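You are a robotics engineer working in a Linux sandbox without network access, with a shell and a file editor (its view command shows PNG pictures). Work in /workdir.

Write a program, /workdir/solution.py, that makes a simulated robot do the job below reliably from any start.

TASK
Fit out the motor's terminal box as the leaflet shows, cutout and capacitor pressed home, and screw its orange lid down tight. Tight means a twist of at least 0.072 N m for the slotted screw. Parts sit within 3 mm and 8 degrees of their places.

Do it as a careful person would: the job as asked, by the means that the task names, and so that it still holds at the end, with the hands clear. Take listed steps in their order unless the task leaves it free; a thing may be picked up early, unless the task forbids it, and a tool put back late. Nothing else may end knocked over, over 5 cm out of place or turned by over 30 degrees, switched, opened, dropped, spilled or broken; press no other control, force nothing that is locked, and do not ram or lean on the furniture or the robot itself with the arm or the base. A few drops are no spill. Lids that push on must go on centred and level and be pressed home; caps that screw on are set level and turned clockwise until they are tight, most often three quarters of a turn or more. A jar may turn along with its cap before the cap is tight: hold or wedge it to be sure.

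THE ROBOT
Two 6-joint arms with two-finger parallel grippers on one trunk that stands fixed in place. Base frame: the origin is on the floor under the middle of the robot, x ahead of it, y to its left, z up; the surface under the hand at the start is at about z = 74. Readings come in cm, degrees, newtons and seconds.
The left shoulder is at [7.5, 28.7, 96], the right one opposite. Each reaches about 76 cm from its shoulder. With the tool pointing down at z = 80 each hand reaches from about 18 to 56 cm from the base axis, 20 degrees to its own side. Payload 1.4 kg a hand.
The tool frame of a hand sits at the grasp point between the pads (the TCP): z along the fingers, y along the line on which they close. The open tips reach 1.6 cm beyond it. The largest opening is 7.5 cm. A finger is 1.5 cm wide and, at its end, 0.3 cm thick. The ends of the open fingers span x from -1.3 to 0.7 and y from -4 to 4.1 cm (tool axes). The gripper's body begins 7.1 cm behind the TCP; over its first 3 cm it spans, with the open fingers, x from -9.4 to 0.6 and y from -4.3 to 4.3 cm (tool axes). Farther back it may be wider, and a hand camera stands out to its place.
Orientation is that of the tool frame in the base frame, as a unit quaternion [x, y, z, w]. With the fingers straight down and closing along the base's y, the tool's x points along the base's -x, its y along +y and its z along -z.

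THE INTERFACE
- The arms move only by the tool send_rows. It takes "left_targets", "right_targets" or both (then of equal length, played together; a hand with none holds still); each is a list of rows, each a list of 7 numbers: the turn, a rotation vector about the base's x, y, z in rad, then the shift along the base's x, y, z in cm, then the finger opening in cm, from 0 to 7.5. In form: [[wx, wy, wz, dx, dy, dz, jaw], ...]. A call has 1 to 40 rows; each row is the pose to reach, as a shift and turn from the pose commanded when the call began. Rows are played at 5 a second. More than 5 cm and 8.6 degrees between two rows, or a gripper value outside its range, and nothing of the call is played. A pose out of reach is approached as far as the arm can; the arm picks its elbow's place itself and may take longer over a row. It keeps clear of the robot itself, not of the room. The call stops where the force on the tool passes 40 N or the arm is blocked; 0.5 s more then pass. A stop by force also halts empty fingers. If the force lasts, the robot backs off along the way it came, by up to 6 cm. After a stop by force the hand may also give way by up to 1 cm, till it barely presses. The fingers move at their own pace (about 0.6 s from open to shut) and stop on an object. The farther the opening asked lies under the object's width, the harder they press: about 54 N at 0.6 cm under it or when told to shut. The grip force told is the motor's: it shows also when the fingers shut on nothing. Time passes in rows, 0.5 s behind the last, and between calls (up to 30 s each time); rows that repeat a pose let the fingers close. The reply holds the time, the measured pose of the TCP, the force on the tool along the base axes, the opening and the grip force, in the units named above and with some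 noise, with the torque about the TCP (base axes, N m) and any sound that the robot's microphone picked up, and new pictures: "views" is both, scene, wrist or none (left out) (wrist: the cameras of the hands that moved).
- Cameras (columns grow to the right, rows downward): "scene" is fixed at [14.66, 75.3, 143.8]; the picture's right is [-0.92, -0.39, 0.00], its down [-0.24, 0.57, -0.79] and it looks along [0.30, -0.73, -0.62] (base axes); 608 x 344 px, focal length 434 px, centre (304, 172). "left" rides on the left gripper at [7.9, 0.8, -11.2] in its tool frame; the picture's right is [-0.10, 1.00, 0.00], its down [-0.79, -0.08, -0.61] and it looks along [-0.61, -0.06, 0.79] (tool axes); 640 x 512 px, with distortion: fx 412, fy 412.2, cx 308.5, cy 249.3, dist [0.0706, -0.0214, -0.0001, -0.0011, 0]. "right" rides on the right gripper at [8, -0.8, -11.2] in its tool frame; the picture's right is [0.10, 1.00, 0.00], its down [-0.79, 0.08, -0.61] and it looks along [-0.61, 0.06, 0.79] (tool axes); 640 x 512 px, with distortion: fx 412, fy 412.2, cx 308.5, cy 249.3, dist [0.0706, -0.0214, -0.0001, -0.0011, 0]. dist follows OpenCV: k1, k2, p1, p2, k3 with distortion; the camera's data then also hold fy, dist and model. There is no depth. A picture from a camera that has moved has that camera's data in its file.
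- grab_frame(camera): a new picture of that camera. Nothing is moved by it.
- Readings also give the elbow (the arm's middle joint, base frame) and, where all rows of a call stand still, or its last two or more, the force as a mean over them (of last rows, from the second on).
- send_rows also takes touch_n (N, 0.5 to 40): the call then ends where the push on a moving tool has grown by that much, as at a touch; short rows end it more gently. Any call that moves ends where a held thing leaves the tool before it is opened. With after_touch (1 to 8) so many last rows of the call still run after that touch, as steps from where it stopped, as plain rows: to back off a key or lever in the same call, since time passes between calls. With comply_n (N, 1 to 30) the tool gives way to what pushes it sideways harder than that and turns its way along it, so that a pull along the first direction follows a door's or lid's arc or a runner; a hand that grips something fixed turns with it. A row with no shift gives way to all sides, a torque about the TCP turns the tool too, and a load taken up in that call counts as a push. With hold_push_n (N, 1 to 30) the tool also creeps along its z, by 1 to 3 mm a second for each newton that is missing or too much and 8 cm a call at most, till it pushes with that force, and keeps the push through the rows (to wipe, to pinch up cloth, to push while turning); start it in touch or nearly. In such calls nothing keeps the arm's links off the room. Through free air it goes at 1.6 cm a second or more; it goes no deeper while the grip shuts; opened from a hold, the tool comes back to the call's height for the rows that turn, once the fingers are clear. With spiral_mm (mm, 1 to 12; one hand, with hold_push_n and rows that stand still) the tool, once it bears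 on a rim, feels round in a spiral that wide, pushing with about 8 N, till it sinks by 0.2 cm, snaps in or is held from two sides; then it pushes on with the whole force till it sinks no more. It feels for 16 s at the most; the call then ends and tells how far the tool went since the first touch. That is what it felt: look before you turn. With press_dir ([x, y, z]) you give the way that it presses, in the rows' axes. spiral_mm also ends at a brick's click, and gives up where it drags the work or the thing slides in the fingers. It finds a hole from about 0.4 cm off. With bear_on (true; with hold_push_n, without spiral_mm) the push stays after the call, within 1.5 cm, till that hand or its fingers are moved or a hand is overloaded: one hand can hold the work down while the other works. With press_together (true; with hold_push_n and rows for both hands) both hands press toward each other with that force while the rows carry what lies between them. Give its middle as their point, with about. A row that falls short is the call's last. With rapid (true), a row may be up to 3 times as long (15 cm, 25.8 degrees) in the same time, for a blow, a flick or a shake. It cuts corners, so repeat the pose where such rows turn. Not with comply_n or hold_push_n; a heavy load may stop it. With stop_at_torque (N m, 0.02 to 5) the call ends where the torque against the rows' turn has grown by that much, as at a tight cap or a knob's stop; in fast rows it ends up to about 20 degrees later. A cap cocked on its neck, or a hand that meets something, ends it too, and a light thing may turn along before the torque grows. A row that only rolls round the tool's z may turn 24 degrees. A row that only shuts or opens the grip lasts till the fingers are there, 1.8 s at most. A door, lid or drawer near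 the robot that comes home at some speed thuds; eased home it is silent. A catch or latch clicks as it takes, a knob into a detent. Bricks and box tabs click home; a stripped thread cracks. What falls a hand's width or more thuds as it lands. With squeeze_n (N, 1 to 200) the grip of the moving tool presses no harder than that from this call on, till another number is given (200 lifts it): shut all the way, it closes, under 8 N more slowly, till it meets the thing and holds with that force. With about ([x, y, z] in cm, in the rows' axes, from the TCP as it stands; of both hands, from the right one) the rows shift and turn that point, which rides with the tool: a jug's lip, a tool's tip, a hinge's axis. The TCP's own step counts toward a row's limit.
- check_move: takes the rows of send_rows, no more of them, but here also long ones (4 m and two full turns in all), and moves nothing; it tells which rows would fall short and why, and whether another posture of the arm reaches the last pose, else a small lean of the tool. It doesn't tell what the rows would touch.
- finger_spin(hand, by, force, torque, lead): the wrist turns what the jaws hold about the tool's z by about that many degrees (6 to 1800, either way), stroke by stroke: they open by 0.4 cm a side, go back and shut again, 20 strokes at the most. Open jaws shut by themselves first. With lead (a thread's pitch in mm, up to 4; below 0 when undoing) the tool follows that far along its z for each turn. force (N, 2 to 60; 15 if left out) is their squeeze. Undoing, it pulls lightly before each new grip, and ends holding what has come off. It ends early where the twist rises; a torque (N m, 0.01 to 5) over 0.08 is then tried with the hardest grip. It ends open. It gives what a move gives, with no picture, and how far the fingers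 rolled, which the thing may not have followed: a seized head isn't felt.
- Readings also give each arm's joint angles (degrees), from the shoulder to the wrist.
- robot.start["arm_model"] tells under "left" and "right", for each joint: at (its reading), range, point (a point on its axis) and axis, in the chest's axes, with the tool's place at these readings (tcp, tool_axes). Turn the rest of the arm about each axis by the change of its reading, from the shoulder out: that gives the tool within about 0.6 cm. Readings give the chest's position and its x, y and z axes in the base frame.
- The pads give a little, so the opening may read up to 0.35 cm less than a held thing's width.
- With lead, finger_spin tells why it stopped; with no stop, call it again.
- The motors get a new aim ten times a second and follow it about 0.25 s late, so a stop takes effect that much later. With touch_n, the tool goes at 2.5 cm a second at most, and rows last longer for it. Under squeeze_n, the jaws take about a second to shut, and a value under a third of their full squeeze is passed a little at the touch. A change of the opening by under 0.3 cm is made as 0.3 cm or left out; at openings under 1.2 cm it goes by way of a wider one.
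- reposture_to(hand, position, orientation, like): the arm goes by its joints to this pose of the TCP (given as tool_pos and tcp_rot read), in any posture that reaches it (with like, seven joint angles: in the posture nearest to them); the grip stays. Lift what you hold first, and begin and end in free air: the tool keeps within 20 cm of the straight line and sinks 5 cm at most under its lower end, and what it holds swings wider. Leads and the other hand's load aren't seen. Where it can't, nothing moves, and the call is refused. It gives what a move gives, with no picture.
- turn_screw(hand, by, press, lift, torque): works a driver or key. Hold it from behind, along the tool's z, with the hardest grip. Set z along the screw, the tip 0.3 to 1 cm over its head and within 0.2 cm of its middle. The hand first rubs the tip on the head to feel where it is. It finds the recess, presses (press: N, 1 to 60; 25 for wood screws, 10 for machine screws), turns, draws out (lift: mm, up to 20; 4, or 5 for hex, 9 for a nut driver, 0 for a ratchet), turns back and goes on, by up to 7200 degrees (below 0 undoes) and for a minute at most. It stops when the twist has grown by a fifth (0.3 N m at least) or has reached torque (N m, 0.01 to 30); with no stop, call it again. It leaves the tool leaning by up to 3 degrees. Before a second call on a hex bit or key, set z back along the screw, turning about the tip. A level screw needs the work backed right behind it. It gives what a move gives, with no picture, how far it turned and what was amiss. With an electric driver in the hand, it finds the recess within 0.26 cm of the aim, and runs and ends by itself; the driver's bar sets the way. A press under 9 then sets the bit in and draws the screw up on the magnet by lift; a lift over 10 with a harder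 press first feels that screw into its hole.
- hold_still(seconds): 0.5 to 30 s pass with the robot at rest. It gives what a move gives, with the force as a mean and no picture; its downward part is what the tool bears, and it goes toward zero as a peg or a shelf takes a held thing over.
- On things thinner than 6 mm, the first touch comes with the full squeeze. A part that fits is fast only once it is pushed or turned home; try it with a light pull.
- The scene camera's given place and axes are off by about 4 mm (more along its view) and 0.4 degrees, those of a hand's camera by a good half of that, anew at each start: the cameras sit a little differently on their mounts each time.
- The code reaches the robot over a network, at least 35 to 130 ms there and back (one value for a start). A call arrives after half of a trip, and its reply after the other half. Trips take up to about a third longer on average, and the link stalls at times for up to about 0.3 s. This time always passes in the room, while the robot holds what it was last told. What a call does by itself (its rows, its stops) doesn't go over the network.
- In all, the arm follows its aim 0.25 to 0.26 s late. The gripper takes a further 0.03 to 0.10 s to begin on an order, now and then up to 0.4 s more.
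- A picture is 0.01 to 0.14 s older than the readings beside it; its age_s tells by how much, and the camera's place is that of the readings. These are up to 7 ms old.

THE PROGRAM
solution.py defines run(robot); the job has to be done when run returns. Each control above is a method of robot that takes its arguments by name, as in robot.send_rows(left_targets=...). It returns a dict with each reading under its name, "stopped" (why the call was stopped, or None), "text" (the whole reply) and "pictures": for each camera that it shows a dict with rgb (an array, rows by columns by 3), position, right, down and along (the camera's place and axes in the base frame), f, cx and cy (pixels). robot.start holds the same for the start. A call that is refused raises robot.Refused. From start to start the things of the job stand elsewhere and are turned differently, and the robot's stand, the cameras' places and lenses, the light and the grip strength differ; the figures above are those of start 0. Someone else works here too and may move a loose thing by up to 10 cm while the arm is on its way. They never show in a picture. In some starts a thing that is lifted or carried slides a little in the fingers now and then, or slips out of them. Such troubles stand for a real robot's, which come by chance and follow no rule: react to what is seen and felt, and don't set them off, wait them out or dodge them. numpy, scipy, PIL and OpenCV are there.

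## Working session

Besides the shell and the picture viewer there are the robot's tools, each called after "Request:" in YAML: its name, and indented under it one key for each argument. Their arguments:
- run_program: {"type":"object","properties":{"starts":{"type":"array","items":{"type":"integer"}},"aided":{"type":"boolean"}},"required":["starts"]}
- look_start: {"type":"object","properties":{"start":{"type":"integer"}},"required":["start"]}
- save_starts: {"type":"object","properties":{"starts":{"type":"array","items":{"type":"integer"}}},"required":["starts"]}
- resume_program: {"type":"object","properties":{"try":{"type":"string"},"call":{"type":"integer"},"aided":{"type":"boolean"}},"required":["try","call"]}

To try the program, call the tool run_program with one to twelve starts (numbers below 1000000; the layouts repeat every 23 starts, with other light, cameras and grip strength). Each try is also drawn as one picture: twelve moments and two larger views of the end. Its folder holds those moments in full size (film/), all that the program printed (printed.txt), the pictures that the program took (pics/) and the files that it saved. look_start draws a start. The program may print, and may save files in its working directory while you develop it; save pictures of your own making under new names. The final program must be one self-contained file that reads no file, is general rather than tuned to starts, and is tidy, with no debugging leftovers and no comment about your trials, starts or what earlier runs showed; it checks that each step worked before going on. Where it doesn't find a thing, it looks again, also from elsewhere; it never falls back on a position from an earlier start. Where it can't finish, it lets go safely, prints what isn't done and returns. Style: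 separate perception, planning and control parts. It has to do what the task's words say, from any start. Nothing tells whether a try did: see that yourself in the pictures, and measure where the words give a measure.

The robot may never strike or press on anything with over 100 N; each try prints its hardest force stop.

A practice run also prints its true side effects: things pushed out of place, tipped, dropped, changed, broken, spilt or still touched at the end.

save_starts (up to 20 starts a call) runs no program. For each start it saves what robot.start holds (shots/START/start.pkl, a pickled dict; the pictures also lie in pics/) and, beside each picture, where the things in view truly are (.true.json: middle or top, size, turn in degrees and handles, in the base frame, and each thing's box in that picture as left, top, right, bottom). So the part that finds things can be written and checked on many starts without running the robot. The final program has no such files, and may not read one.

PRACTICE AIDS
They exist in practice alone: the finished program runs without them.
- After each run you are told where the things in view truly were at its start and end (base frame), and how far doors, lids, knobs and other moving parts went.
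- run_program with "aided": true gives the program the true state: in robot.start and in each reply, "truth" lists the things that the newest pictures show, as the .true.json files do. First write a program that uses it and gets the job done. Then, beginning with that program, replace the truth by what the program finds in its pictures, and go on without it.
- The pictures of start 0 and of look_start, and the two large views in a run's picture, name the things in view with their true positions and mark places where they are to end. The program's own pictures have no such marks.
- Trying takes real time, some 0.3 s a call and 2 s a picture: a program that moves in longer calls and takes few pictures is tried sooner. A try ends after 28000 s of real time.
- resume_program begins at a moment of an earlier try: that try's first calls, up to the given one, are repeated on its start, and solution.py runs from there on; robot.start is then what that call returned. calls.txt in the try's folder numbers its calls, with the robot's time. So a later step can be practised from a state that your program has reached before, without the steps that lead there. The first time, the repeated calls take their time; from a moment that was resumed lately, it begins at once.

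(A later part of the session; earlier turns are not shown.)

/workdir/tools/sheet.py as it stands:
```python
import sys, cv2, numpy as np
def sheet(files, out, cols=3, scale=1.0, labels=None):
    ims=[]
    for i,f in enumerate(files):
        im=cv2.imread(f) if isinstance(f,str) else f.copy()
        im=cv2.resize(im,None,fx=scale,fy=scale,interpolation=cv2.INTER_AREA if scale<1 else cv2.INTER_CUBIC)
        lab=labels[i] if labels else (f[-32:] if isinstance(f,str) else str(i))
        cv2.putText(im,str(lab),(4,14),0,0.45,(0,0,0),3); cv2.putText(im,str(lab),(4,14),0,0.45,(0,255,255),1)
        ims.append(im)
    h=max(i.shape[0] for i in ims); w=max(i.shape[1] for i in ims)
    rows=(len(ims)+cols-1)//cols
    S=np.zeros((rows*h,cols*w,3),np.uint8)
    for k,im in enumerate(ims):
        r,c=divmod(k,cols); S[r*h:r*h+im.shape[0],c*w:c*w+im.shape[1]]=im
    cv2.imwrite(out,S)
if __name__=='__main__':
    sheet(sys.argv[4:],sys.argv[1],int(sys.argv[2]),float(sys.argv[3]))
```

```bash
cd /workdir; cat src/37_bench.py
```

```text
# ======================================================================================
# Perception: the bench's wood, what stands on it, and which part lies where.
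# ======================================================================================

TALLEST = 27
LEAFLET_WIDTH, LEAFLET_SLOPE = 42, 1.9


def hues(image):
    """How warm, how green and how bright each pixel is."""
    red, green, blue = np.moveaxis(image, -1, 0)
    total = red + blue + 4
    return np.stack([(red - blue) / total, (2 * green - red - blue) / total, (red + green + blue) / 3 + 1], -1)


def wood_colour(views, box):
    """The bench's warmth and greenness in these pictures, taken from a ring around the motor."""
    ring = np.vstack([circle(*box[:2, 3], TABLE_Z, radius, 90)[:, :3] for radius in (11, 15, 19)])
    seen = [hues(view.lookup(view.image, view.project(ring[in_sight(view, view.pose, ring, box)]))) for view in views]
    return np.median(np.vstack(seen), 0)[:2]


def ramp(values, low, high):
    return np.clip((values - low) / (high - low), 0, 1).astype(np.float32)


def convex_outline(mask, share):
    """The convex hull of those pieces of a mask that have at least this share of the largest one's size."""
    _, labels, stats, _ = cv2.connectedComponentsWithStats(mask.astype(np.uint8))
    sizes = stats[:, cv2.CC_STAT_AREA] * (np.arange(len(stats)) > 0)
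    hull = np.zeros(mask.shape, np.uint8)
    if sizes.max() > 0:
        fill_hull(hull, np.argwhere((sizes >= share * sizes.max())[labels])[:, ::-1])
    return hull > 0


class Tones:
    """A picture against the wood around each pixel: its warmth, its light, the wood itself and all grey things."""

    def __init__(self, view):
        warm, green, light = np.moveaxis(hues(view.image), -1, 0)
        warm = warm / view.wood[0]
        alike = (np.abs(green - view.wood[1]) < 0.04) & (warm > 0.55) & (warm < 1.25) & ~view.blind
        typical = alike & (np.abs(warm - 1) < 0.12)
        level = np.median(light[typical]) if typical.sum() > 500 else np.median(light)
        weight = grown(alike & (light < 2.2 * level) & (light > 0.3 * level), -2).astype(np.float32)

        def blurred(image):
            small = cv2.resize(image.astype(np.float32), None, fx=0.125, fy=0.125, interpolation=cv2.INTER_AREA)
            return cv2.resize(cv2.GaussianBlur(small, (0, 0), 2.5), image.shape[::-1])

        share = blurred(weight) + 0.01
        self.warm = (warm * share / (blurred(weight * warm) + 0.01)).astype(np.float32)
        self.light = (light * share / (blurred(weight * light) + 0.01 * level)).astype(np.float32)
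        seam = 2 * int(0.08 * view.focal[0] / max(view.pose[2, 3] - TABLE_Z, 10) + 0.6) + 1
        seamless = cv2.morphologyEx(self.light, cv2.MORPH_CLOSE, np.ones((seam, seam)))
        self.grey = np.maximum(ramp(self.warm, 0.9, 0.5) * ramp(self.warm, -1.6, -1.0), ramp(seamless, 0.47, 0.27))
        wood = alike & (np.abs(self.warm - 1) < 0.22) & (self.light > 0.4) & (self.light < 1.6)
        self.wood = cv2.medianBlur(wood.astype(np.uint8), 5) > 0
        self.beyond = ~grown(convex_outline(self.wood, 0.15), -2)


@functools.lru_cache(maxsize=6)
def tones(view):
    return Tones(view)


class Clutter:
    """A map of the bench: where bare wood was seen, and how high unknown things may stand everywhere else."""

    def __init__(self, box, radius=62):
        self.steps = np.stack(np.meshgrid(*[np.arange(-radius, radius + 1)] * 2, 0, indexing="ij"), -1)[:, :, 0]
        self.pose, self.extent = shift(*box[:2, 3], TABLE_Z), np.array([radius, radius, TALLEST])
        self.cells = apply(self.pose, self.steps)
        self.free = np.zeros((TALLEST, *self.cells.shape[:2]), bool)
        self.bare, self.known = self.free[0].copy(), self.free[0].copy()
        self.leaflet, self.slack = None, 0.0
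        self.explain(MOTOR, box, 3)
        self.explain(PLATFORM, np.eye(4), 1)

    def carve(self, view):
        """Marks the places as free beyond which the picture shows wood."""
        inner = cv2.distanceTransform(np.pad(tones(view).wood, 1).astype(np.uint8), cv2.DIST_L2, 3)[1:-1, 1:-1]
        for level, free in enumerate(self.free):
            wanted = ~free & ~self.bare
            local = apply(inverse(view.pose), self.cells[wanted] + level * Z)
            pixels, depth = view.lens(local), local[:, 2]
            room = view.lookup(inner, pixels) * view.inside(pixels) * depth / view.focal[0]
            free[wanted] = (room > 0.25 + 0.012 * depth) & (depth > 3) & (depth < 75)
            self.bare = self.free[0].copy()

    def explain(self, shape, pose, margin=2):
        """Takes a thing that is known by itself off the map."""
        mask = np.zeros(self.bare.shape, np.uint8)
        fill_hull(mask, (apply(pose, shape.points) - self.cells[0, 0])[:, 1::-1])
        self.known |= grown(mask, margin)

    def find_leaflet(self):
        """The pose of the leaflet's straight foot, which has bare wood before it and none behind; or None."""
        empty = (grown(grown(self.bare, 1), -1) | self.known | ~self.top).astype(np.float32)
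        kernel = np.repeat(np.r_[[0.5] * 2, [-1.0] * 6][:, None], LEAFLET_WIDTH - 3, 1) / (LEAFLET_WIDTH - 3)
        middle, options = len(empty) // 2, [(0.5, None)]
        for turn in rz(heading(self.pose[:2, 3]) + np.arange(-60, 60, 1.5)):
            turned = ndimage.map_coordinates(empty, np.moveaxis(self.steps @ turn.T + middle, -1, 0)[:2], order=1, cval=1)
            score = cv2.filter2D(turned, -1, kernel, anchor=(kernel.shape[1] // 2, 2))
            _, merit, _, (aside, back) = cv2.minMaxLoc(score[middle + 8 : middle + 40, middle - 30 : middle + 30])
            options.append((merit, self.pose @ frame(turn) @ shift(back + 8, aside - 30)))
        return max(options, key=first)[1]

    def rebuild(self):
        """Works out the bench's outline and the distances to the clutter. A thin shaft may have been carved
        away, so whatever is not low counts up to where a long stretch was seen to be free."""
        self.top = convex_outline(grown(grown(self.bare, -1), 1), 1.0)
        stretches = np.array([self.free[level : level + 8].all(0) for level in range(TALLEST - 8)])
        low, high = (np.where(free.any(0), free.argmax(0), TALLEST) for free in (self.free, stretches))
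        height = np.where(grown(self.top, -1) & ~self.known, np.where(low > 5, high, low), 0)
        tall = grown(grown(height > 13, -1), 2)
        height = np.where(tall, TALLEST, np.where(height > 1, np.clip(np.where(height > 13, low, height) - 2, 2, 11), 0))
        self.leaflet = self.find_leaflet() if self.leaflet is None else self.leaflet
        if self.leaflet is not None:
            back, aside, _ = np.moveaxis(apply(inverse(self.leaflet), self.cells), -1, 0)
            card, beside = np.clip(LEAFLET_SLOPE * (back + 1.5), 2, TALLEST), np.abs(aside) - LEAFLET_WIDTH / 2
            height = np.where((back > -2) & (beside < 3), np.minimum(height, card), height)
            height = np.where((back > 0) & (back < 20) & (beside < 0), card, height)
        self.field = ndimage.distance_transform_edt(np.arange(TALLEST + 12) >= height[..., None]).astype(np.float32)

    def distance(self, points):
        return ndimage.map_coordinates(self.field, (points - self.cells[0, 0]).T, order=1, mode="nearest") + self.slack

    def cell(self, places):
        return tuple(np.clip(np.round(places - self.cells[0, 0])[..., :2], 0, len(self.bare) - 1).astype(int).T)

    def on_top(self, place):
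        return grown(self.top, 2)[self.cell(place)]

    def bare_around(self, places, radius):
        return grown(grown(grown(self.bare, 1), -1) | (self.known & self.top), -radius)[self.cell(places)]


class Spot:
    """A patch in one picture that might be a part: its place on the bench and its area in square cm."""

    def __init__(self, view, place, area, clearness):
        self.view, self.place, self.area, self.clearness = view, place, area, clearness


def off_bench(view, box):
    """The pixels that show the hand, the motor or what is beyond the bench."""
    ahead = apply(inverse(view.pose), [box[:3, 3] - 7 * Z])[0, 2] > 0
    return view.blind | tones(view).beyond | (view.paint(MOTOR, box, 4) & ahead)


def find_spots(view, box):
    """The grey or orange patches of a picture that have wood around them."""
    tone, hidden, spots = tones(view), off_bench(view, box), []
    for region, level, areas in ((tone.grey, 0.6, (0.25, 30)), (redness(view), 1.5, (35, 260))):
        count, labels, stats, centres = cv2.connectedComponentsWithStats(((region > 0.5) & ~hidden).astype(np.uint8))
        places = view.on_level(centres, TABLE_Z + level)
        distances = np.linalg.norm(places - view.pose[:3, 3], axis=1)
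        depths = np.maximum(apply(inverse(view.pose), places)[:, 2], 1)
        area = stats[:, cv2.CC_STAT_AREA] * depths**3 / distances / view.focal.prod()
        for label in np.flatnonzero((area > areas[0]) & (area < areas[1]) & (distances < 65)):
            width = int(0.5 * view.focal[0] / distances[label]) + 1
            patch = np.pad(labels == label, 2 * width)
            ring = grown(patch, 2 * width) & ~grown(patch, width)
            seen = np.pad(~hidden, 2 * width)[ring]
            wood = np.pad(tone.wood & ~hidden, 2 * width)[ring]
            if label and seen.mean() > 0.3 and wood.sum() > 0.5 * seen.sum():
                spots.append(Spot(view, places[label], area[label], wood.mean() * wood.sum() / seen.sum() * 30 / (15 + distances[label])))
    return spots


def group_spots(spots):
    """Lists of the spots that show one and the same thing, the clearest first."""
    groups = []
    for spot in sorted(spots, key=lambda s: -s.clearness):
        apart = [np.linalg.norm((g[0].place - spot.place)[:2]) - 0.45 * np.sqrt(g[0].area) for g in groups]
        apart = [a + 9 * ((g[0].area > 32) != (spot.area > 32)) for a, g in zip(apart, groups)]
        if apart and min(apart) < 1.1:
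            groups[int(np.argmin(apart))].append(spot)
        else:
            groups.append([spot])
    return groups


def marks_score(view, part, pose):
    """How well the picture's colours agree with the part's white, black and brass faces, from -1 to 1."""
    if not part.marks:
        return 0.6
    points, normals, colours = (np.array(column) for column in zip(*part.marks))
    eye = (inverse(pose) @ view.pose)[:3, 3]
    facing = np.sum(unit(eye - points) * normals, 1)
    pixels = view.project(points, pose)
    weight = np.clip(2.5 * facing - 0.8, 0, 1) * view.sees(pixels)
    around = pixels[:, None] + np.vstack([np.zeros(2), CORNERS]) * 0.1 * view.focal[0] / np.linalg.norm(eye)
    light = ramp(sample(tones(view).light, around).max(1), 0.75, 1.15)
    warm = ramp(sample(tones(view).warm, around).max(1), 0.45, 0.8)
    agree = np.select([colours == "black", colours == "brass"], [1 - light, light * warm], light * (1 - warm))
    return np.sum(weight * (2 * agree - 1)) / (weight.sum() + 0.5)


def part_region(view, part):
    return redness(view) if part is LID else tones(view).grey


def rough_matches(view, part, poses, reach, hidden):
    """A score for each pose of a resting part, and the pose moved by up to reach cm to where it matches best."""
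    vote = np.where(hidden, 0, 2 * part_region(view, part) - 1).astype(np.float32)
    pixels = int(reach * view.focal[0] / np.linalg.norm(poses[0][:3, 3] - view.pose[:3, 3])) + 1
    matches = [cover_score(view, part.shape, pose, vote, pixels) for pose in poses]
    return np.array([score + 0.25 * marks_score(view, part, pose) for score, pose in matches]), [m[1] for m in matches]


def refine_resting(view, part, pose, hidden):
    """The exact fit of a resting part from a rough pose."""
    prior = turned_belief(pose[:3, :3], (0.5, 0.5, 15), (1, 1, 0.2))
    fit = fit_shape(view, part.shape, pose, prior, (6, 4, 3), part_region(view, part), hidden)
    return fit_shape(view, part.shape, fit.pose, prior, (3, 2, 2), None, hidden, pose)


class Thing:
    """A part as it lies on the bench; the lead is that of its score over any other way to lie."""

    def __init__(self, part, rest, pose, score=1.0, lead=1.0):
        self.part, self.rest, self.score, self.lead = part, rest, score, lead
        self.pose = part.resting(rest, pose[:3, 3], heading((pose @ inverse(part.rests[rest]))[:3, 0]))

    def shows_as(self, spot):
        near = np.linalg.norm((spot.place - self.pose[:3, 3])[:2]) < 1.6 + self.part.radius / 3
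        return near and self.part.areas[0] < spot.area < self.part.areas[1]


def recognise(spots, part, box):
    """The part's best match to some spots of one thing, judged by all of them and fitted to the first."""
    ways = [(rest, yaw) for rest in range(len(part.rests)) for yaw in range(0, part.yaw_range(rest), 12)]
    scores, matches = np.array([-0.04 * (rest > 0) for rest, _ in ways]), []
    for spot in spots:
        place = spot.view.on_level(spot.view.project([spot.place]), part.rests[0][2, 3])[0]
        hidden = off_bench(spot.view, box)
        poses = [part.resting(rest, place, yaw) for rest, yaw in ways]
        score, moved = rough_matches(spot.view, part, poses, 0.3 + part.radius / 3, hidden)
        scores += spot.clearness * score / sum(s.clearness for s in spots)
        matches.append((moved, hidden))
    best = int(scores.argmax())
    rest, yaw = ways[best]
    rivals = [s for s, (r, y) in zip(scores, ways) if r != rest or abs(wrap(y - yaw, part.yaw_range(r))) > 40]
    fit = refine_resting(spots[0].view, part, matches[0][0][best], matches[0][1])
    return Thing(part, rest, fit.pose, scores[best], scores[best] - max(rivals))


def assign(groups, wanted, box):
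    """The things that these groups of spots most likely are, as many of the wanted parts as can be found."""
    groups = [group for group in groups if group[0].clearness > 0.17]
    merit, things = np.zeros((len(groups), len(wanted))), {}
    for row, group in enumerate(groups):
        support = min(1.0, 2 * sum(spot.clearness for spot in group)) ** 0.5
        for part in set(wanted):
            if part.areas[0] < group[0].area < part.areas[1]:
                things[row, part] = recognise(group[:4], part, box)
                merit[row, [w is part for w in wanted]] = max(support * things[row, part].score - 0.45, 0)
    return [things[row, wanted[k]] for row, k in zip(*linear_sum_assignment(-merit)) if merit[row, k] > 0]


def refit_resting(view, part, pose, prior, reach):
    """The best of several fits of a part near a pose on the bench, by its edges or by its colour; None if none
    matches. Bare metal may show only one of the two."""
    vote = np.where(view.blind, 0, 2 * part_region(view, part) - 1).astype(np.float32)
    shifted = best_shift(view, part.shape, pose, reach)
    shifted[:3, 3] = view.on_level(view.project(shifted[None, :3, 3]), pose[2, 3])[0]
    covering = rough_matches(view, part, [pose], reach, view.blind)[1][0]
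    fits = [fit_shape(view, part.shape, start, prior, (5, 3, 2, 2), anchor=pose) for start in (pose, shifted, covering)]
    if part is SCREW:
        fits.append(fit_shape(view, part.shape, covering, prior, (4, 3, 2), part_region(view, part), anchor=pose))
    scores = [fit.share + (part is SCREW) * (cover_score(view, part.shape, fit.pose, vote, 0)[0] - 0.1) for fit in fits]
    return fits[int(np.argmax(scores))].pose if max(scores) > 0.55 else None


def find_again(view, thing):
    """The exact pose of a thing in a close picture that should show it; None if it is not there."""
    prior = turned_belief(thing.pose[:3, :3], (0.5, 0.5, 8), (0.6, 0.6, 0.4))
    seen = refit_resting(view, thing.part, thing.pose, prior, 1.4)
    if seen is None or angle_between(seen, thing.pose) > 15:
        return None
    return frame(Thing(thing.part, thing.rest, seen).pose[:3, :3], seen[:3, 3])


def find_at_fingertips(view, thing):
    """The pose of a thing on the bench in a picture taken with the fingertips resting on that; or None."""
    level = apply(view.tool, finger_shape(view.opening).points)[:, 2].min()
    height = thing.part.rests[thing.rest][2, 3] + level - TABLE_Z
    start = frame(thing.pose[:3, :3], view.on_level(view.project(thing.pose[None, :3, 3]), height)[0])
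    return refit_resting(view, thing.part, start, turned_belief(start[:3, :3], (0.3, 0.3, 4), (0.4, 0.4, 0.005)), 0.7)


def find_seated(view, part, pose, screens):
    """The pose of a part that should be at a pose, if the picture shows it there or close by; else None."""
    starts = [pose, best_shift(view, part.shape, pose, 0.8, screens)]
    fits = [fit_shape(view, part.shape, s, belief(4, 0.3), (5, 3, 2, 2), anchor=pose, screens=screens) for s in starts]
    fit = max(fits, key=lambda f: f.share)
    return fit.pose if fit.share > 0.55 else None


def lid_on_box(view, guess):
    """The lid's pose in the box's frame, from a picture that shows a wall under it; None if it shows none."""
    lid = fit_shape(view, LID.shape, guess, belief(2, 0.5), (8, 5, 3, 2, 2))
    prior, screens = belief((1.5, 1.5, 0.5), (0.1, 0.4, 0.2)), [(LID.shape, lid.pose)]
    starts = [lid.pose @ shift(0, y, z) for y in (0, -0.4, 0.4) for z in (0, -0.3)]
    box = max((fit_shape(view, WALLS, s, prior, (6, 4, 3, 2, 2), screens=screens) for s in starts), key=lambda f: f.count)
    return inverse(box.pose) @ lid.pose if min(lid.share, box.share) > 0.6 and box.information[4, 4] > 0.03**-2 else None


def head_height(view, hole, screens):
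    """How high a screw's head stands over its hole; None if the picture shows none."""
    prior = belief(0.3, (0.05, 0.05, 0.2))
    fits = [fit_shape(view, HEAD, hole @ shift(z=z), prior, (4, 3, 2, 2), screens=screens) for z in (0.0, 0.2, 0.4, 0.6)]
    fit = max(fits, key=lambda f: f.share)
    return (inverse(hole) @ fit.pose)[2, 3] if fit.share > 0.6 else None


def fit_held(view, part, grip, screens=()):
    """The fit of a part in the fingers. Where it no longer matches the known grip, it has slid or turned.
    Its size in the picture tells how far away it is, unless it is as small as a screw."""
    along_sight = ry(heading((grip - inverse(view.tool) @ view.pose)[[2, 0], 3]))
    depth, pivot = (0.01, 2.0) if part is SCREW else (0.15, 0.5)
    prior = turned_belief(along_sight.T @ grip[:3, :3], (0.5, pivot, 0.5), (0.15, 0.04, depth))
    fits = [fit_shape(view, part.shape, view.tool @ grip, prior, (4, 3, 2, 2), screens=screens)]
    if fits[0].share < 0.8:
        prior = turned_belief(along_sight.T @ grip[:3, :3], (1.5, 8, 1.5), (0.3, 0.04, 2 * depth))
        slides = [(x, 0, z) for x in (-0.4, 0, 0.4) for z in ((0, 0.4, 0.8) if part is LID else (0,))]
        starts = [frame(pos=along_sight @ slide) @ grip for slide in slides]
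        for start in starts + [frame(ry(turn) @ grip[:3, :3], grip[:3, 3]) for turn in (-15, 15)]:
            fits.append(fit_shape(view, part.shape, view.tool @ start, prior, (10, 7, 4, 3, 2, 2), screens=screens))
    return max(fits, key=lambda fit: fit.share + 0.1 * (fit is fits[0]))
```

```bash
cd /workdir; cat src/50_control.py src/60_job.py
```

```text
# ======================================================================================
# Control of one arm. Poses and postures are true ones: the readings corrected by the calibration.
# ======================================================================================

PLAY = np.radians(1.1)


class Trouble(Exception):
    """A step went wrong in a way that looking again and starting over may mend."""


class Stopped(Trouble):
    """The robot ended a call early."""


class Missing(Trouble):
    """A part was not found, or something else is wrong that starting over will not mend."""


class Hand:
    def __init__(self, robot, name):
        self.robot, self.name = robot, name
        self.told, self.arm, self.mount, self.wood = Arm(name), Arm(name), CAMERA_MOUNT[name], None
        self.snapped, self.anchored = False, True
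        self.take(robot.start)
        self.command, self.lead = self.read.copy(), np.zeros(6)
        self.jaw = float(np.clip(self.opening, 0, FULL_OPENING))

    def take(self, reply):
        """Fuses the rounded joint angles and the rounded tool pose of a reply."""
        name, side = self.name, 1 if self.name == "left" else -1
        angles = np.radians(reply[name + "_joint angles"])[[0, 1, 3, 4, 5, 6]]
        joints = (angles - (0, 0, 0, 0, np.pi / 2, 0)) * (-side, 1, 1, 1, side, side)
        tool = frame(Rotation.from_quat(reply[name + "_tcp_rot"]).as_matrix(), reply[name + "_tool_pos"])
        model = self.told.forward(joints)
        miss = np.r_[log_rot(tool[:3, :3] @ model[:3, :3].T), tool[:3, 3] - model[:3, 3], np.zeros(6)]
        scale = np.r_[[1e-3] * 3, [7e-3] * 3, [6e-4] * 6]
        rows = np.vstack([self.told.jacobian(joints), np.eye(6)]) / scale[:, None]
        self.read = joints + np.linalg.lstsq(rows, miss / scale, rcond=None)[0]
        self.opening, self.force = reply[name + "_opening"], np.array(reply[name + "_force"])
        self.reply = reply

    @property
    def posture(self):
        return self.read + self.arm.error(self.read)

    @property
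    def pose(self):
        return self.arm.forward(self.posture)

    def play(self, commands, jaws, **options):
        """Plays one row for each command (joint angles as they are read)."""
        origin, tools = self.told.forward(self.command), self.told.forward(np.array(commands))
        rows = np.c_[log_rot(tools[:, :3, :3] @ origin[:3, :3].T), tools[:, :3, 3] - origin[:3, 3], jaws]
        try:
            self.take(self.robot.send_rows(**{self.name + "_targets": rows.tolist()}, **options))
        except self.robot.Refused as refusal:
            raise Stopped(f"a move was refused ({refusal})") from refusal
        self.command, self.jaw = commands[-1], jaws[-1]
        self.snapped |= "snap" in self.reply["text"] or "click" in self.reply["text"]
        if self.reply["stopped"] or "out of reach" in self.reply["text"]:
            reason = self.reply["stopped"] or f"a pose was out of the {self.name} arm's reach"
            self.anchor()
            raise Stopped(reason)

    def anchor(self):
        """Commands the pose that is read. Rows count from the commanded pose, which a stop leaves unknown."""
        self.command, self.lead, self.anchored = self.read.copy(), np.zeros(6), False
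        tool = self.told.forward(self.command)
        pose = {"position": tool[:3, 3].tolist(), "orientation": Rotation.from_matrix(tool[:3, :3]).as_quat().tolist()}
        with contextlib.suppress(self.robot.Refused):
            self.take(self.robot.reposture_to(hand=self.name, like=list(self.reply[self.name + "_joint angles"]), **pose))
            self.anchored = not self.reply["stopped"]

    def send(self, commands, pace=1.0, **options):
        """Goes through commands, split into rows of a length that the robot takes."""
        rows, last = [], self.command
        for command in commands:
            probe = self.told.forward(last + (command - last) * np.linspace(0, 1, 9)[:, None])
            length = np.linalg.norm(np.diff(probe[:, :3, 3], axis=0), axis=1).max() * 8 / 3.5
            turn = max(angle_between(probe[:-1], probe[1:]).max() * 8 / 8.0, np.degrees(np.abs(command - last).max()) / 9.0)
            count = int(max(length, turn) / pace) + 1
            rows += [last + (command - last) * k / count for k in range(1, count + 1)]
            last = command
        for first in range(0, len(rows), 20):
            self.play(rows[first : first + 20], [self.jaw] * len(rows[first : first + 20]), **options)

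    def rest(self, rows=2):
        self.send([self.command] * rows)

    def follow(self, postures, pace=1.0, **options):
        self.send([q - self.arm.error(q - self.arm.offsets) + self.lead for q in postures], pace, **options)

    def reach(self, pose, pace=0.5, **options):
        """Goes straight to a pose."""
        here = self.pose
        turn, way = log_rot(pose[:3, :3] @ here[:3, :3].T), pose[:3, 3] - here[:3, 3]
        count = int(max(np.linalg.norm(way) / 3.0, np.degrees(np.linalg.norm(turn)) / 6.0) / pace) + 1
        shares = np.arange(1, count + 1) / count
        poses = np.array([frame(exp_rot(s * turn) @ here[:3, :3], here[:3, 3] + s * way) for s in shares])
        self.follow(self.arm.solve(poses), **options)

    def settle(self, pose, tolerance=(0.08, 0.08, 0.2), tries=4, point=(0, 0, TIP_Z)):
        """Goes to a pose in free air and corrects the command till the arm has come to rest close to it."""
        goal = self.arm.solve(pose)
        for _ in range(tries):
            self.reach(pose)
            miss = (apply(pose, [point]) - apply(self.pose, [point]))[0]
            if np.all(np.abs(miss) < tolerance) and angle_between(pose, self.pose) < 1.0:
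                return True
            self.lead = np.clip(self.lead + 0.7 * (goal - self.posture), -0.08, 0.08)
        return False

    def dip(self, pose, high, low):
        """Rises to one height over a pose and comes straight down to another. Every joint comes in from the same
        side each time, so that friction and play shift the landing by the same amount."""
        line = self.arm.solve(np.array([shift(z=z) @ pose for z in np.linspace(high, low, int((high - low) / 0.25) + 2)]))
        way = (line[0] - line[-1]) / (high - low)
        aside = np.where(way > 0, 1, -1) * np.maximum(PLAY - 0.7 * np.abs(way), 0) * (1, 0.3, 0, 0, 1, 1)
        self.lead = np.zeros(6)
        self.follow([line[0], line[0] + aside, line[0] + aside, line[0] + 0.3 * aside, line[0], *line, line[-1]])

    def land(self, pose, high, low, tries=6):
        """Dips over a pose till the readings say that the tool is right above it; returns the pose commanded."""
        command = pose
        for count in range(tries):
            self.dip(command, high, low)
            miss = twist(inverse(self.pose) @ shift(z=low) @ pose)
            if np.linalg.norm(miss * (6, 6, 6, 1, 1, 0.4)) < 0.05 + 0.015 * count:
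                break
            command = command @ from_twist(miss / (1 + 0.3 * count))
        return command

    def bear(self, pose, point, newtons, rows=2):
        """Pushes straight down at a point: each joint is commanded on by as much as it gives under that load."""
        posture = self.arm.solve(pose)
        self.follow([posture + self.arm.give(posture, point, newtons)] * rows, 0.5)

    def ease(self):
        """Takes back whatever the arm presses with."""
        self.lead = np.zeros(6)
        self.follow([self.posture], 0.5)

    def set_jaw(self, opening, squeeze=200):
        self.jaw = float(np.clip(opening, 0, FULL_OPENING))
        self.send([self.command], squeeze_n=squeeze)

    def look(self):
        view = View(self.robot.grab_frame(camera=self.name)["pictures"][self.name])
        view.read = self.told.solve(view.pose @ inverse(CAMERA_MOUNT[self.name]))
        view.hand, view.opening = self.name, self.opening
        return self.place(view)

    def place(self, view):
        """Gives one of this hand's views the camera pose that the present calibration implies."""
        view.tool = self.arm.forward(view.read + self.arm.error(view.read))
        view.pose, view.wood = view.tool @ self.mount, self.wood
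        view.blind = view.paint(finger_shape(view.opening, np.vstack([FINGER, FINGER_ROOT[1:]])), view.tool, 3)
        view.blind[BODY_ROW:] = True
        return view


# ======================================================================================
# The job.
# ======================================================================================

PARKED = {"left": np.radians([50, -25, 105, 70, 0, 0]), "right": np.radians([-50, -25, 105, 70, 0, 0])}
ABOVE_ALL = TABLE_Z + 22
HARDEST_PRESS, TIGHT_TORQUE, STROKE_PRESS = 37, 0.12, 0.25


class Workcell:
    """The two arms and all that is known about the bench; moves the arms through free air and looks."""

    def __init__(self, robot):
        self.robot, self.rng = robot, np.random.default_rng(0)
        self.hands = {name: Hand(robot, name) for name in HANDS}
        self.usable, self.out = list(self.hands.values()), list(self.hands.values())
        self.box, self.clutter, self.scene = None, None, None
        self.loose, self.placed, self.views, self.sightings = [], [], [], {}
        self.load, self.lost = None, []

    def space(self, hand, without=None, planned=True):
        """The room for a hand, with the other arm parked or, if not planned ahead, where it is."""
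        other = next(h for h in self.hands.values() if h is not hand)
        things = arm_obstacles(other.arm, PARKED[other.name] if planned else other.posture, FULL_OPENING)
        if self.box is not None:
            things += motor_obstacles(self.box)
        if self.clutter is None:
            return Space(hand.arm, things, ABOVE_ALL)
        things += [o for part, seat in self.placed for o in part_obstacles(part, self.box @ seat)]
        things += [o for thing in self.loose if thing is not without for o in part_obstacles(thing.part, thing.pose)]
        return Space(hand.arm, things + [self.clutter])

    def drive(self, hand, posture):
        if not hand.anchored:
            hand.anchor()
        balls = hand_balls(hand.name, max(hand.jaw, hand.opening))
        if self.load and self.load.hand is hand:
            balls = np.vstack([balls, carried_balls(self.load.part, self.load.grip)])
        path = plan_path(self.space(hand, planned=False), hand.posture, posture, balls, self.rng)
        if path is None:
            raise Trouble(f"no free path for the {hand.name} arm")
        hand.lead = np.zeros(6)
        hand.follow([*path[1:], posture, posture, posture])

    def park(self, hand):
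        if hand in self.out:
            self.drive(hand, PARKED[hand.name])
            self.out.remove(hand)

    def travel(self, hand, posture):
        """Moves a hand to a posture, with the other one out of the way."""
        for other in [h for h in self.out if h is not hand]:
            self.park(other)
        self.out = [hand]
        self.drive(hand, posture)

    def visit(self, hand, postures):
        """Takes a picture from each of the postures that can be reached."""
        hand.jaw, views = FULL_OPENING, []
        for posture in tour(postures, hand.posture):
            try:
                self.travel(hand, posture)
            except Trouble:
                continue
            views.append(hand.look())
        return views

    def view_box(self, hand, count):
        space, middle = self.space(hand), self.box[:3, 3] - Z
        for distances in ((21, 32), (30, 45)):
            postures, cost = viewpoints(space, middle, distances, self.rng, 55, keep=1500)
            if len(postures) > 10:
                break
        used = [view.read for view, fit in self.sightings.items() if fit and view.hand == hand.name]
        self.views += self.visit(hand, spread_out(postures, cost, count, used))

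    def calibrate(self):
        """Fits both arms' models and the box's pose to all pictures so far."""
        for hand in self.hands.values():
            own = [view for view in self.views if view.hand == hand.name]
            if len(own) > 2:
                hand.mount = find_mount(own[-12:])
        for view in self.views:
            if view not in self.sightings:
                fit = sight_box(self.hands[view.hand].place(view))
                self.sightings[view] = fit and Fit(inverse(view.pose) @ fit.pose, fit.information)
        seen = {view: fit for view, fit in self.sightings.items() if fit}
        if not seen:
            raise Trouble("the terminal box is not where it was seen")
        poses = np.array([view.pose @ fit.pose for view, fit in seen.items()])
        apart = np.linalg.norm(poses[:, None, :3, 3] - poses[:, :3, 3], axis=2) + angle_between(poses[:, None], poses) / 3
        middle = int(apart.sum(1).argmin())
        seen = dict(item for item, near in zip(seen.items(), apart[middle] < 12) if near)
        self.box = frame(rz(heading(poses[middle, :3, 0])), (*poses[middle, :2, 3], RIM_Z))
        rows = [(view.hand, view.read, self.hands[view.hand].mount @ fit.pose, fit) for view, fit in seen.items()]
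        arms, self.box, misses = calibrate(rows, self.box)
        for hand in self.hands.values():
            hand.arm = arms[hand.name]
            hand.wood = wood_colour([view for view in self.views if view.hand == hand.name], self.box)
        for view in self.views:
            self.hands[view.hand].place(view)
        good = [row[0] for row, miss in zip(rows, misses) if miss < 6]
        self.usable = [hand for hand in self.hands.values() if good.count(hand.name) > 1]
        return misses

    def find_box(self):
        """Looks for the box with the scene camera and, if that doesn't show it, with the hands' cameras."""
        self.scene = View(self.robot.grab_frame(camera="scene")["pictures"]["scene"])
        score, pose = max((search_box(v) for v in (self.scene, View(self.robot.start["pictures"]["scene"]))), key=first)
        for bearing in (0, -35, 35, -70, 70):
            for hand in self.hands.values():
                if score > 0.45:
                    self.box = pose
                    return
                self.views += self.visit(hand, [np.radians([bearing, -15, 85, 70, 0, 0])])
                score, pose = search_box(self.views[-1])
        raise Trouble("the terminal box was not found")

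    def bench_points(self, spacing=4.0, radius=44.0):
        steps = np.arange(-radius, radius + 1, spacing)
        points = np.array([(x, y, 0) for x in steps for y in steps if np.hypot(x, y) < radius])
        points += (*self.box[:2, 3], TABLE_Z)
        reach = np.min([np.linalg.norm(points[:, :2] - base[:2], axis=1) for base in ARM_BASE.values()], 0)
        return points[(reach < 78) & (points[:, 0] > 8)]

    def lenses(self):
        return {view.hand: view for view in self.views if view.opening > FULL_OPENING - 0.5}

    def survey(self):
        for hand in self.hands.values():
            self.park(hand)
        self.find_box()
        for hand in self.hands.values():
            self.view_box(hand, 5)
        self.calibrate()
        spaces = [self.space(hand) for hand in self.usable]
        sweep = plan_sweep(spaces, self.lenses(), self.views, self.bench_points(), self.box, self.rng)
        for hand in sorted(self.usable, key=lambda h: h not in self.out):
            self.views += self.visit(hand, sweep[hand.name])
        self.calibrate()

    def map_bench(self, wanted):
        self.clutter, self.loose = Clutter(self.box), []
        self.take_stock(self.study(self.views), wanted)

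    def study(self, views):
        """Enters pictures into the map, and returns the groups of spots that they show."""
        spots = []
        for view in views:
            self.clutter.carve(view)
            spots += find_spots(view, self.box)
        self.clutter.rebuild()
        return group_spots([spot for spot in spots if self.clutter.on_top(spot.place)])

    def take_stock(self, groups, wanted):
        found = assign([g for g in groups if not any(thing.shows_as(g[0]) for thing in self.loose)], wanted, self.box)
        for thing in found:
            self.clutter.explain(thing.part.shape, thing.pose)
        self.clutter.rebuild()
        self.loose += found
        return found

    def look_at(self, place, distance, earlier=(), along=None, steepest=50.0, show=None):
        """A picture of a place from a side unlike those of earlier ones. If possible it is taken along a level
        direction, either way, and shows some given points past the fingers."""

        def judge(lens, cameras):
            sights = unit(place - cameras[:, :3, 3])
            cost = sum(3 * np.exp(-8 * np.sum((sights - unit(place - view.pose[:3, 3])) ** 2, 1)) for view in earlier)
            if along is not None:
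                cost -= 8 * np.minimum(np.abs(sights @ along), 0.9 * np.sin(np.radians(steepest)))
            if show is not None:
                cost += 8 * np.mean(~lens.sees(lens.lens(apply(inverse(cameras), show)), 10), 1)
            return cost

        for distances in ((distance, 1.3 * distance), (1.3 * distance, 2 * distance), (2 * distance, 55)):
            options = []
            for hand in self.usable:
                own = functools.partial(judge, self.lenses()[hand.name])
                postures, cost = viewpoints(self.space(hand), place, distances, self.rng, steepest, own)
                cost += 0.01 * np.linalg.norm((postures - hand.posture) * JOINT_REACH, axis=1) + 0.4 * (hand not in self.out)
                options += [(cost[k], hand, postures[k]) for k in np.argsort(cost)[:2]]
            for _, hand, posture in sorted(options, key=first):
                seen = self.visit(hand, [posture])
                if seen:
                    return seen[0]
        raise Trouble(f"no view of {np.round(place[:2])} can be had")

    def inspect(self, thing):
        """Looks at a loose part from close by till it is clear how it lies; returns whether it is still there."""
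        part, views, spots, seen = thing.part, [], [], None
        if thing.pose[2, 3] > RIM_Z - BOX_HEIGHT:
            return True
        for _ in range(4):
            along = thing.pose[:3, 1] if part is CAPACITOR else None
            views.append(self.look_at(thing.pose[:3, 3], max(17, 3.2 * part.radius), views, along))
            spots += [g[0] for g in self.study(views[-1:]) if thing.shows_as(g[0])]
            seen = spots and recognise(sorted(spots, key=lambda spot: -spot.clearness), part, self.box)
            if seen and seen.score > 0.6 and seen.lead > (0.1 if part is CAPACITOR else 0.03):
                break
            if not seen and len(views) > 1:
                break
        if not seen or seen.score < 0.55:
            self.lose(thing)
            return False
        thing.rest, thing.pose = seen.rest, seen.pose
        return True

    def lose(self, thing):
        self.loose.remove(thing)
        self.lost.append(thing.pose[:3, 3])

    def search(self, part):
        """Looks for a part around the place where something was lost, and then all over the bench."""
        views = []
        while self.lost:
            place = np.array([*self.lost.pop()[:2], TABLE_Z])
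            for _ in range(3):
                with contextlib.suppress(Trouble):
                    views.append(self.look_at(place, 28, views))
                if self.take_stock(self.study(views), [part]):
                    return
        sweep = plan_sweep([self.space(h) for h in self.usable], self.lenses(), views, self.bench_points(), self.box, self.rng)
        for hand in sorted(self.usable, key=lambda h: h not in self.out):
            views += self.visit(hand, sweep[hand.name])
        self.take_stock(self.study(views), [part])

    def locate(self, part):
        """A loose part of this kind that has just been seen from close by."""
        for searches in range(3):
            if searches:
                self.search(part)
            for thing in sorted((t for t in self.loose if t.part is part), key=lambda t: -t.score):
                if self.inspect(thing):
                    return thing
        raise Missing(f"no {part.name} was found")
```

```bash
cd /workdir; cat dev/full.py dev/harness.py dev/exp27.py dev/lib.py
```

```text
import builtins, io
LOG=open('log.txt','w',buffering=1); say=builtins.print
def logprint(*a,**k):
    k.pop('file',None); k.pop('flush',None); say(*a,file=LOG,**k)
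from tracer import *
import tracer, harness
for m in (lib,tracer,harness): m.print=logprint
print=logprint
def stamp(): return f'[{S.spy.n} t={S.spy.t:.0f}]'
def near(part,p):
    t=sorted(S.spy.true(KEY[part]),key=lambda t:np.linalg.norm(np.array(t['centre'][:2])-p[:2]))
    return t and (np.round(t[0]['centre'],1).tolist(),t[0]['tilt'],t[0]['yaw'])
after(Hand,'dip',lambda r,h,p,hi,lo:None)
def on_plan(mv,c,th,goals):
    if mv is None: return print(stamp(),'PLAN none',th.part.name,th.pose[:2,3])
    T=th.pose@mv.tool
    print(stamp(),'PLAN',th.part.name,th.pose[:2,3],'rest',th.rest,f'score {th.score:.2f}',mv.hand,'final' if mv.final else f'stop {mv.target.pose[:2,3]}',f'lean {lean(T)} cost {mv.cost:.1f}',f'ASKEW tilt {np.degrees(np.arcsin(T[2,1])):.0f} yaw {wrap(heading(T[:3,1])-heading((th.pose@inverse(mv.grip))[:3,1])):.0f} o {mv.opening:.1f}' if mv.askew else '','true',near(th.part,th.pose[:3,3]))
after(Fitter,'plan',on_plan)
def on_tips(r,v,t):
    print('  tips',None if r is None else apply(inverse(v.tool),[r[:3,3]])[0])
    save_overlay(f'{S.spy.n}_tips',v,[(t.part.shape,t.pose if r is None else r)],t.pose[:3,3],160,3)
after(lib,'find_at_fingertips',on_tips)
after(Fitter,'target',lambda r,c,mv,g:mv.final and print('  grip change',tw(c.load.grip@inverse(mv.grip))[:3].round(),(c.load.grip-mv.grip)[:3,3],'goal' if r else 'NO GOAL'))
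after(Fitter,'put_down',lambda r,c,s:print(stamp(),'put down',c.loose[-1].pose[:2,3]))
after(Fitter,'press_home',lambda r,c,p,s:print(stamp(),'pressed',r))
after(Workcell,'inspect',lambda r,c,t:r or print(stamp(),'LOST',t.part.name,t.pose[:2,3],near(t.part,t.pose[:3,3])))
after(Workcell,'take_stock',lambda r,c,g,w:print(stamp(),'stock',[(t.part.name[-5:],t.pose[:2,3].round().tolist()) for t in r]))
after(Covering,'set_on',lambda r,A,t:print('  on',tw(inverse(A.site.pose@A.seat)@A.hand.pose@A.load.grip)))
after(Covering,'offset',lambda r,A:print('  lid off',r))
def on_seated(r,v,part,pose,screens):
    print(stamp(),'seated',None if r is None else tw(inverse(pose)@r),truth(part))
    save_overlay(f'{S.spy.n}_seated',v,[(part.shape,pose if r is None else r)],pose[:3,3],200,2)
after(lib,'find_seated',on_seated)
def on_side(r,v,lid):
    print(stamp(),'lid_on_box',None if r is None else tw(r),truth(LID)); save_overlay(f'{S.spy.n}_side',v,[(LID.shape,lid)]+([(WALLS,lid@inverse(r))] if r is not None else []))
after(lib,'lid_on_box',on_side)
def on_head(r,v,hole,scr):
    print(stamp(),'head',r,truth(SCREW)); save_overlay(f'{S.spy.n}_head',v,[(HEAD,hole@shift(z=r or 0))],hole[:3,3],120,3)
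after(lib,'head_height',on_head)
after(Driver,'take_hold',lambda r,d:print(f' {S.spy.n} hold',d.miss(),d.hand.opening,f'{d.site.fit.share:.2f}',end=''))
after(Driver,'stroke',lambda r,d:print(' ->',r,[t[2] for t in truth(SCREW)]))
after(lib,'plan_strokes',lambda r,*a:print(stamp(),'STROKES',r and (r[0],5*len(r[1]),lean(r[1][0]))))
after(Hand,'look',lambda v,h:setattr(v,'call',S.spy.n))
REC=open('records.pkl','wb')
def record(name):
    f=getattr(lib,name)
    def g(*a):
        b=io.BytesIO(); Light(b).dump((a,S.spy.truth)); pickle.dump((name,S.spy.n,b.getvalue()),REC); REC.flush()
        return f(*a)
    setattr(lib,name,g)
for _n in ('find_at_fingertips','lid_on_box','find_seated','head_height','find_again','fit_held'): record(_n)
TROUBLES=[]
_init=Trouble.__init__
def tinit(s,*a):
    _init(s,*a); print(stamp(),'TROUBLE',*a); TROUBLES.append(f'{S.spy.n}:{str(a[0])[:44]}')
    if hasattr(S,'view'): cv2.imwrite(f'{S.spy.n}_trouble.jpg',S.view.rgb[...,::-1])
Trouble.__init__=tinit
def checkpoint(c,spy,name):
    c.truth=[t for t in [*getattr(c,'truth',[]),*spy.all.values()] if name=='survey' or 'motor' in t['name']]
    if name!='survey': c.views=list(c.lenses().values()); c.sightings={}
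    dump(c,spy,name)
def run(robot,stop=99):
    try:
        spy,c=revive(robot); out=[]; t0=time.process_time()
        for k,(name,step,needed) in enumerate(c.steps()):
            if k<c.done or k>=stop: continue
            print(stamp(),'=====',name)
            try: step(); out.append(f'{k}:{spy.t:.0f}')
            except Trouble as e:
                out.append(f'FAIL {name}: {e}'); c.withdraw()
                if needed: break
            c.done=k+1; checkpoint(c,spy,'survey' if k==0 else f's{k}')
        c.withdraw()
    except Exception: say(traceback.format_exc(limit=-3))
    say(' '.join(out),f'cpu {time.process_time()-t0:.0f}'); say(len(TROUBLES),TROUBLES[:8]); spy.save()
import lib, pickle, io, os, time, json
from lib import *
class Spy:
    """wraps the robot: counts calls, logs replies, keeps the truth"""
    def __init__(s,robot,n=0):
        s.r=robot; s.start=robot.start; s.n=n; s.log=[]; s.Refused=robot.Refused; s.truth=robot.start.get('truth'); s.t=robot.start.get('time',0); s.last=robot.start; s.tag=''; s.all={}
    def __getattr__(s,k):
        f=getattr(s.r,k)
        def call(**kw):
            r=f(**kw); s.n+=1
            if r.get('pictures') and 'truth' in r: s.truth=r['truth']; s.all.update({(t['name'],tuple(np.round(t['centre']))):t for t in s.truth})
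            s.t=r.get('time',s.t); s.last=r
            extra=note(r)
            if extra and k!='grab_frame': print(f'  [{s.n} t={s.t}] {extra[:260]}')
            q={a:b for a,b in r.items() if a not in ('pictures','truth')}
            s.log.append((s.n,k,kw,q,s.tag))
            return r
        return call
    def save(s): pickle.dump(s.log,open('spy.pkl','wb'))
    def true(s,name): return [t for t in s.truth or [] if name in t['name']]
def note(r):
    return ' | '.join(l for l in r['text'].split('\n') if l.strip() and not any(l.startswith(p) for p in ('time:','left_','right_','chest','stops so far','left joints','right joints')))
BYNAME={p.name:p for p in PARTS}
class P(pickle.Pickler):
    def persistent_id(s,o): return 'robot' if isinstance(o,Spy) else o.name if isinstance(o,Part) else None
def dump(obj,spy,name):
    with open(f'{name}.ck','wb') as f: P(f).dump((spy.n,obj))
    print(f'CHECKPOINT {name} call {spy.n} t={spy.t}')
def load(path,spy):
    class U(pickle.Unpickler):
        def persistent_load(s,i): return spy if i=='robot' else BYNAME[i]
    n,obj=U(open(path,'rb')).load()
    if spy: spy.n=n
    return obj
def spylog(run):
    L=pickle.load(open(f'/workdir/runs/{run}/spy.pkl','rb'))
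    for e in L:
        for p in e[3].get('pictures',{}).values(): p['rgb']=cv2.imdecode(p['rgb'],1)
    return L
def save_overlay(name,view,items,centre=None,size=200,sc=3):
    crop=None if centre is None else (*view.project(np.array([centre]))[0],size,size)
    cv2.imwrite(f'{name}.jpg',overlay(view,items,sc if crop else 1,crop,.65))
def true_box(spy):
    m=spy.true('motor')[0]; return frame(rz(m['yaw']+90),[*m['centre'][:2],88.6])@shift(0,.9,0)
def resume(robot,path):
    spy=Spy(robot); c=load(path,spy)
    for h in c.hands.values(): h.take(spy.start)
    return spy,c
def checkpoints():
    import glob,re
    out=[]
    for p in sorted(glob.glob('/workdir/runs/*/printed.txt')+glob.glob('/workdir/runs/*/log.txt'),reverse=True):
        if int(p.split('/')[-2][:3])>=53:
            for name,n,t in re.findall(r'CHECKPOINT (\S+) call (\d+) t=([\d.]+)',open(p).read()):
                if os.path.exists(os.path.dirname(p)+'/'+name+'.ck'): out.append((p.split('/')[-2],name,int(n),float(t)))
    return out
def surveyed(n):
    r=[c for c in checkpoints() if c[0].endswith(f'_start{n}') and c[1]=='survey'][0]; return load(f'/workdir/runs/{r[0]}/survey.ck',None)
def matching(robot):
    for r,name,n,t in sorted(checkpoints(),key=lambda c:abs(c[3]-robot.start['time']))[:6]:
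        c=load(f'/workdir/runs/{r}/{name}.ck',None)
        if all(np.allclose(h.reply[k+'_tool_pos'],robot.start[k+'_tool_pos'],atol=.4) for k,h in c.hands.items()): return f'/workdir/runs/{r}/{name}.ck'
SHAPES={'BOX':BOX,'CLOSED':CLOSED_BOX,'WALLS':WALLS,'HEAD':HEAD,**{p.name+' shape':p.shape for p in PARTS}}
class Light(pickle.Pickler):
    def persistent_id(s,o):
        if isinstance(o,Part): return ('part',o.name)
        if isinstance(o,Shape): return next((('shape',k) for k,v in SHAPES.items() if v is o),None)
        if isinstance(o,View) and hasattr(o,'call'): return ('view',{k:v for k,v in o.__dict__.items() if k not in('rgb','blind')})
@functools.lru_cache(None)
def pic_files(run):
    calls=[int(l.split()[0]) for l in open(f'/workdir/runs/{run}/calls.txt') if 'grab_frame' in l]
    files=sorted((p for p in glob.glob(f'/workdir/runs/{run}/pics/*.png') if not os.path.basename(p).startswith('000')),key=lambda p:int(os.path.basename(p).split('_')[0]))
    return dict(zip(calls[::-1],files[::-1]))
def rebuild_view(run,d):
    v=View.__new__(View); v.__dict__.update(d); v.rgb=cv2.imread(pic_files(run)[v.call])[...,::-1].copy()
    v.blind=v.paint(finger_shape(v.opening,np.vstack([FINGER,FINGER_ROOT[1:]])),v.tool,3); v.blind[BODY_ROW:]=True
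    return v
def records(run,name,calls=None):
    """(call, args, truth) of the recorded perception calls"""
    class U(pickle.Unpickler):
        def persistent_load(s,i): return BYNAME[i[1]] if i[0]=='part' else SHAPES[i[1]] if i[0]=='shape' else rebuild_view(run,i[1])
    with open(f'/workdir/runs/{run}/records.pkl','rb') as f:
        while True:
            try: k,n,blob=pickle.load(f)
            except EOFError: return
            if k==name and (calls is None or n in calls): yield (n,*U(io.BytesIO(blob)).load())
def view_at(run,n,c,opening=7.5):
    p=pic_files(run)[n][:-3]+'json'; d=json.load(open(p)); d['rgb']=cv2.imread(p[:-4]+'png')[...,::-1]
    h=c.hands['left' if 'left' in p else 'right']; v=View(d); v.read=h.told.solve(v.pose@inverse(CAMERA_MOUNT[h.name])); v.hand,v.opening=h.name,opening
    return h.place(v)
from full import *
def run(robot):
    spy,c=revive(robot)
    show = apply(c.box, WALLS.points)
    for view, site in c.sightings_of(-Z, 22, 5, along=c.box[:3, 0], steepest=72, show=show):
        r=lib.lid_on_box(view,site.pose); say(unit(c.box[:3,3]-view.pose[:3,3])@c.box[:3,:3],None if r is None else tw(r),truth(LID))
import glob,sys
sys.path[:0]=['/workdir/tools','/workdir/dev']
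for _f in sorted(glob.glob('/workdir/src/*.py')): exec(compile(open(_f).read(),_f,'exec'))
np.set_printoptions(precision=2,suppress=True,linewidth=170)
def overlay(view,items,sc=2,crop=None,gamma=1):
    im=cv2.resize((255*(view.rgb[...,::-1]/255.)**gamma).astype(np.uint8),None,fx=sc,fy=sc,interpolation=cv2.INTER_CUBIC)
    for k,(shape,pose) in enumerate(items):
        s=silhouette(view,shape,pose); eye=(inverse(pose)@view.pose)[:3,3]
        if len(shape.edges): s=np.vstack([s,shape.edges[~shape.hides(shape.edges[:,:3],eye)]])
        for u in (view.project(s[:,:3],pose)+.5)*sc-.5:
            if np.abs(u).max()<1e4: cv2.circle(im,tuple(int(v) for v in (u*16).round()),10,[(0,255,0),(255,255,0),(255,0,255)][k%3],-1,cv2.LINE_AA,4)
    if crop is not None:
        u,v,w,h=crop; u=int(np.clip(u-w//2,0,view.size[0]-w)); v=int(np.clip(v-h//2,0,view.size[1]-h))
        im=im[int(v*sc):int((v+h)*sc),int(u*sc):int((u+w)*sc)]
    return im
```

```bash
cd /workdir; ls runs/061_start10/; python tools/sheet.py tmp/side.jpg 3 0.8 runs/061_start10/*_side.jpg; cat dev/tracer.py
```

```text
265_side.jpg
267_side.jpg
269_side.jpg
272_side.jpg
277_side.jpg
calls.txt
film
film.png
log.txt
pics
printed.txt
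records.pkl
solution.py
from harness import *
import traceback
def tw(P): t=twist(P); return np.r_[np.degrees(t[:3]),t[3:]]
def lean(P): return int(np.degrees(np.arccos(-P[2,2]))*(1 if P[2,0]>0 else -1))
KEY={BLOCK:'block',CUTOUT:'cutout',CAPACITOR:'capac',GROMMET:'grommet',LID:'lid',SCREW:'slotted'}
S=type('S',(),{})(); S.pics=True; S.verbose=True
def truth(part):
    m=[t for t in S.c.truth if 'motor' in t['name']][0]; B=frame(rz(m['yaw']+90),[*m['centre'][:2],88.6])@shift(0,.9,0)
    return [(*apply(inverse(B),[t['centre']])[0].round(1).tolist(),t['tilt'],wrap(t['yaw']-m['yaw'])) for t in S.spy.true(KEY[part]) if t['centre'][2]>80]
def after(owner,name,fn):
    f=getattr(owner,name)
    def g(*a,**k):
        r=f(*a,**k); fn(r,*a,**k); return r
    setattr(owner,name,g)
def keep(r,h): S.view=r
after(Hand,'look',keep)
def on_sight(r,A):
    v=S.view; f=fit_held(v,A.load.part,A.load.grip,A.site.screens())
    if S.verbose: print(f'  {S.spy.n} aim',getattr(S,'aim',0),'off',A.offset(),f'site {A.site.fit.share:.2f} part {f.share:.2f}',(inverse(v.tool)@f.pose)[[0,2],3],*truth(A.load.part)[-1:])
    if S.pics: save_overlay(f'{S.spy.n}_{KEY[A.load.part]}',v,[(A.site.shape,A.site.pose),(A.load.part.shape,v.tool@A.load.grip)],(v.tool@A.load.grip)[:3,3],200,2)
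after(Approach,'sight',on_sight)
after(Doubt,'aim',lambda r,*a:setattr(S,'aim',r))
after(Hand,'bear',lambda r,h,p,pt,n,rows=2:S.verbose and rows==2 and print(f'  bear {n}',(h.pose-p)[:3,3],h.force))
def on_again(r,v,t):
    print(' again',None if r is None else tw(inverse(t.pose)@r)[2:])
    if S.pics: save_overlay(f'{S.spy.n}_pre',v,[(t.part.shape,t.pose if r is None else r)],t.pose[:3,3],200,2)
after(lib,'find_again',on_again)
def on_pick(r,c,t,mv):
    print(f'picked {t.part.name} {mv.hand} w{mv.width} lean {lean(t.pose@mv.tool)}/{lean(mv.target.pose@mv.tool)} cost {mv.cost:.1f}',inverse(mv.tool)[:3,3],c.load.grip[:3,3],c.load.hand.opening)
    if S.pics: save_overlay(f'{S.spy.n}_held',S.view,[(t.part.shape,S.view.tool@c.load.grip)],(S.view.tool@c.load.grip)[:3,3],200,2)
after(Fitter,'pick',on_pick)
def revive(robot):
    if robot.start['time']<1: spy=Spy(robot); c=Job(spy); c.done=0
    else: spy,c=resume(robot,matching(robot)); c.__dict__.setdefault('done',1)
    c.holes=Job(spy).holes
    for k,v in Job(spy).__dict__.items(): c.__dict__.setdefault(k,v)
    S.spy,S.c=spy,c
    return spy,c
def truth(part):
    m=[t for t in [*getattr(S.c,'truth',[]),*S.spy.all.values()] if 'motor' in t['name']][-1]; B=frame(rz(m['yaw']+90),[*m['centre'][:2],88.6])@shift(0,.9,0)
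    return [(*apply(inverse(B),[t['centre']])[0].round(1).tolist(),t['tilt'],wrap(t['yaw']-m['yaw'])) for t in S.spy.true(KEY[part]) if t['centre'][2]>80]
_truth=truth
def truth(part):
    try: return _truth(part)
    except IndexError: return []
```

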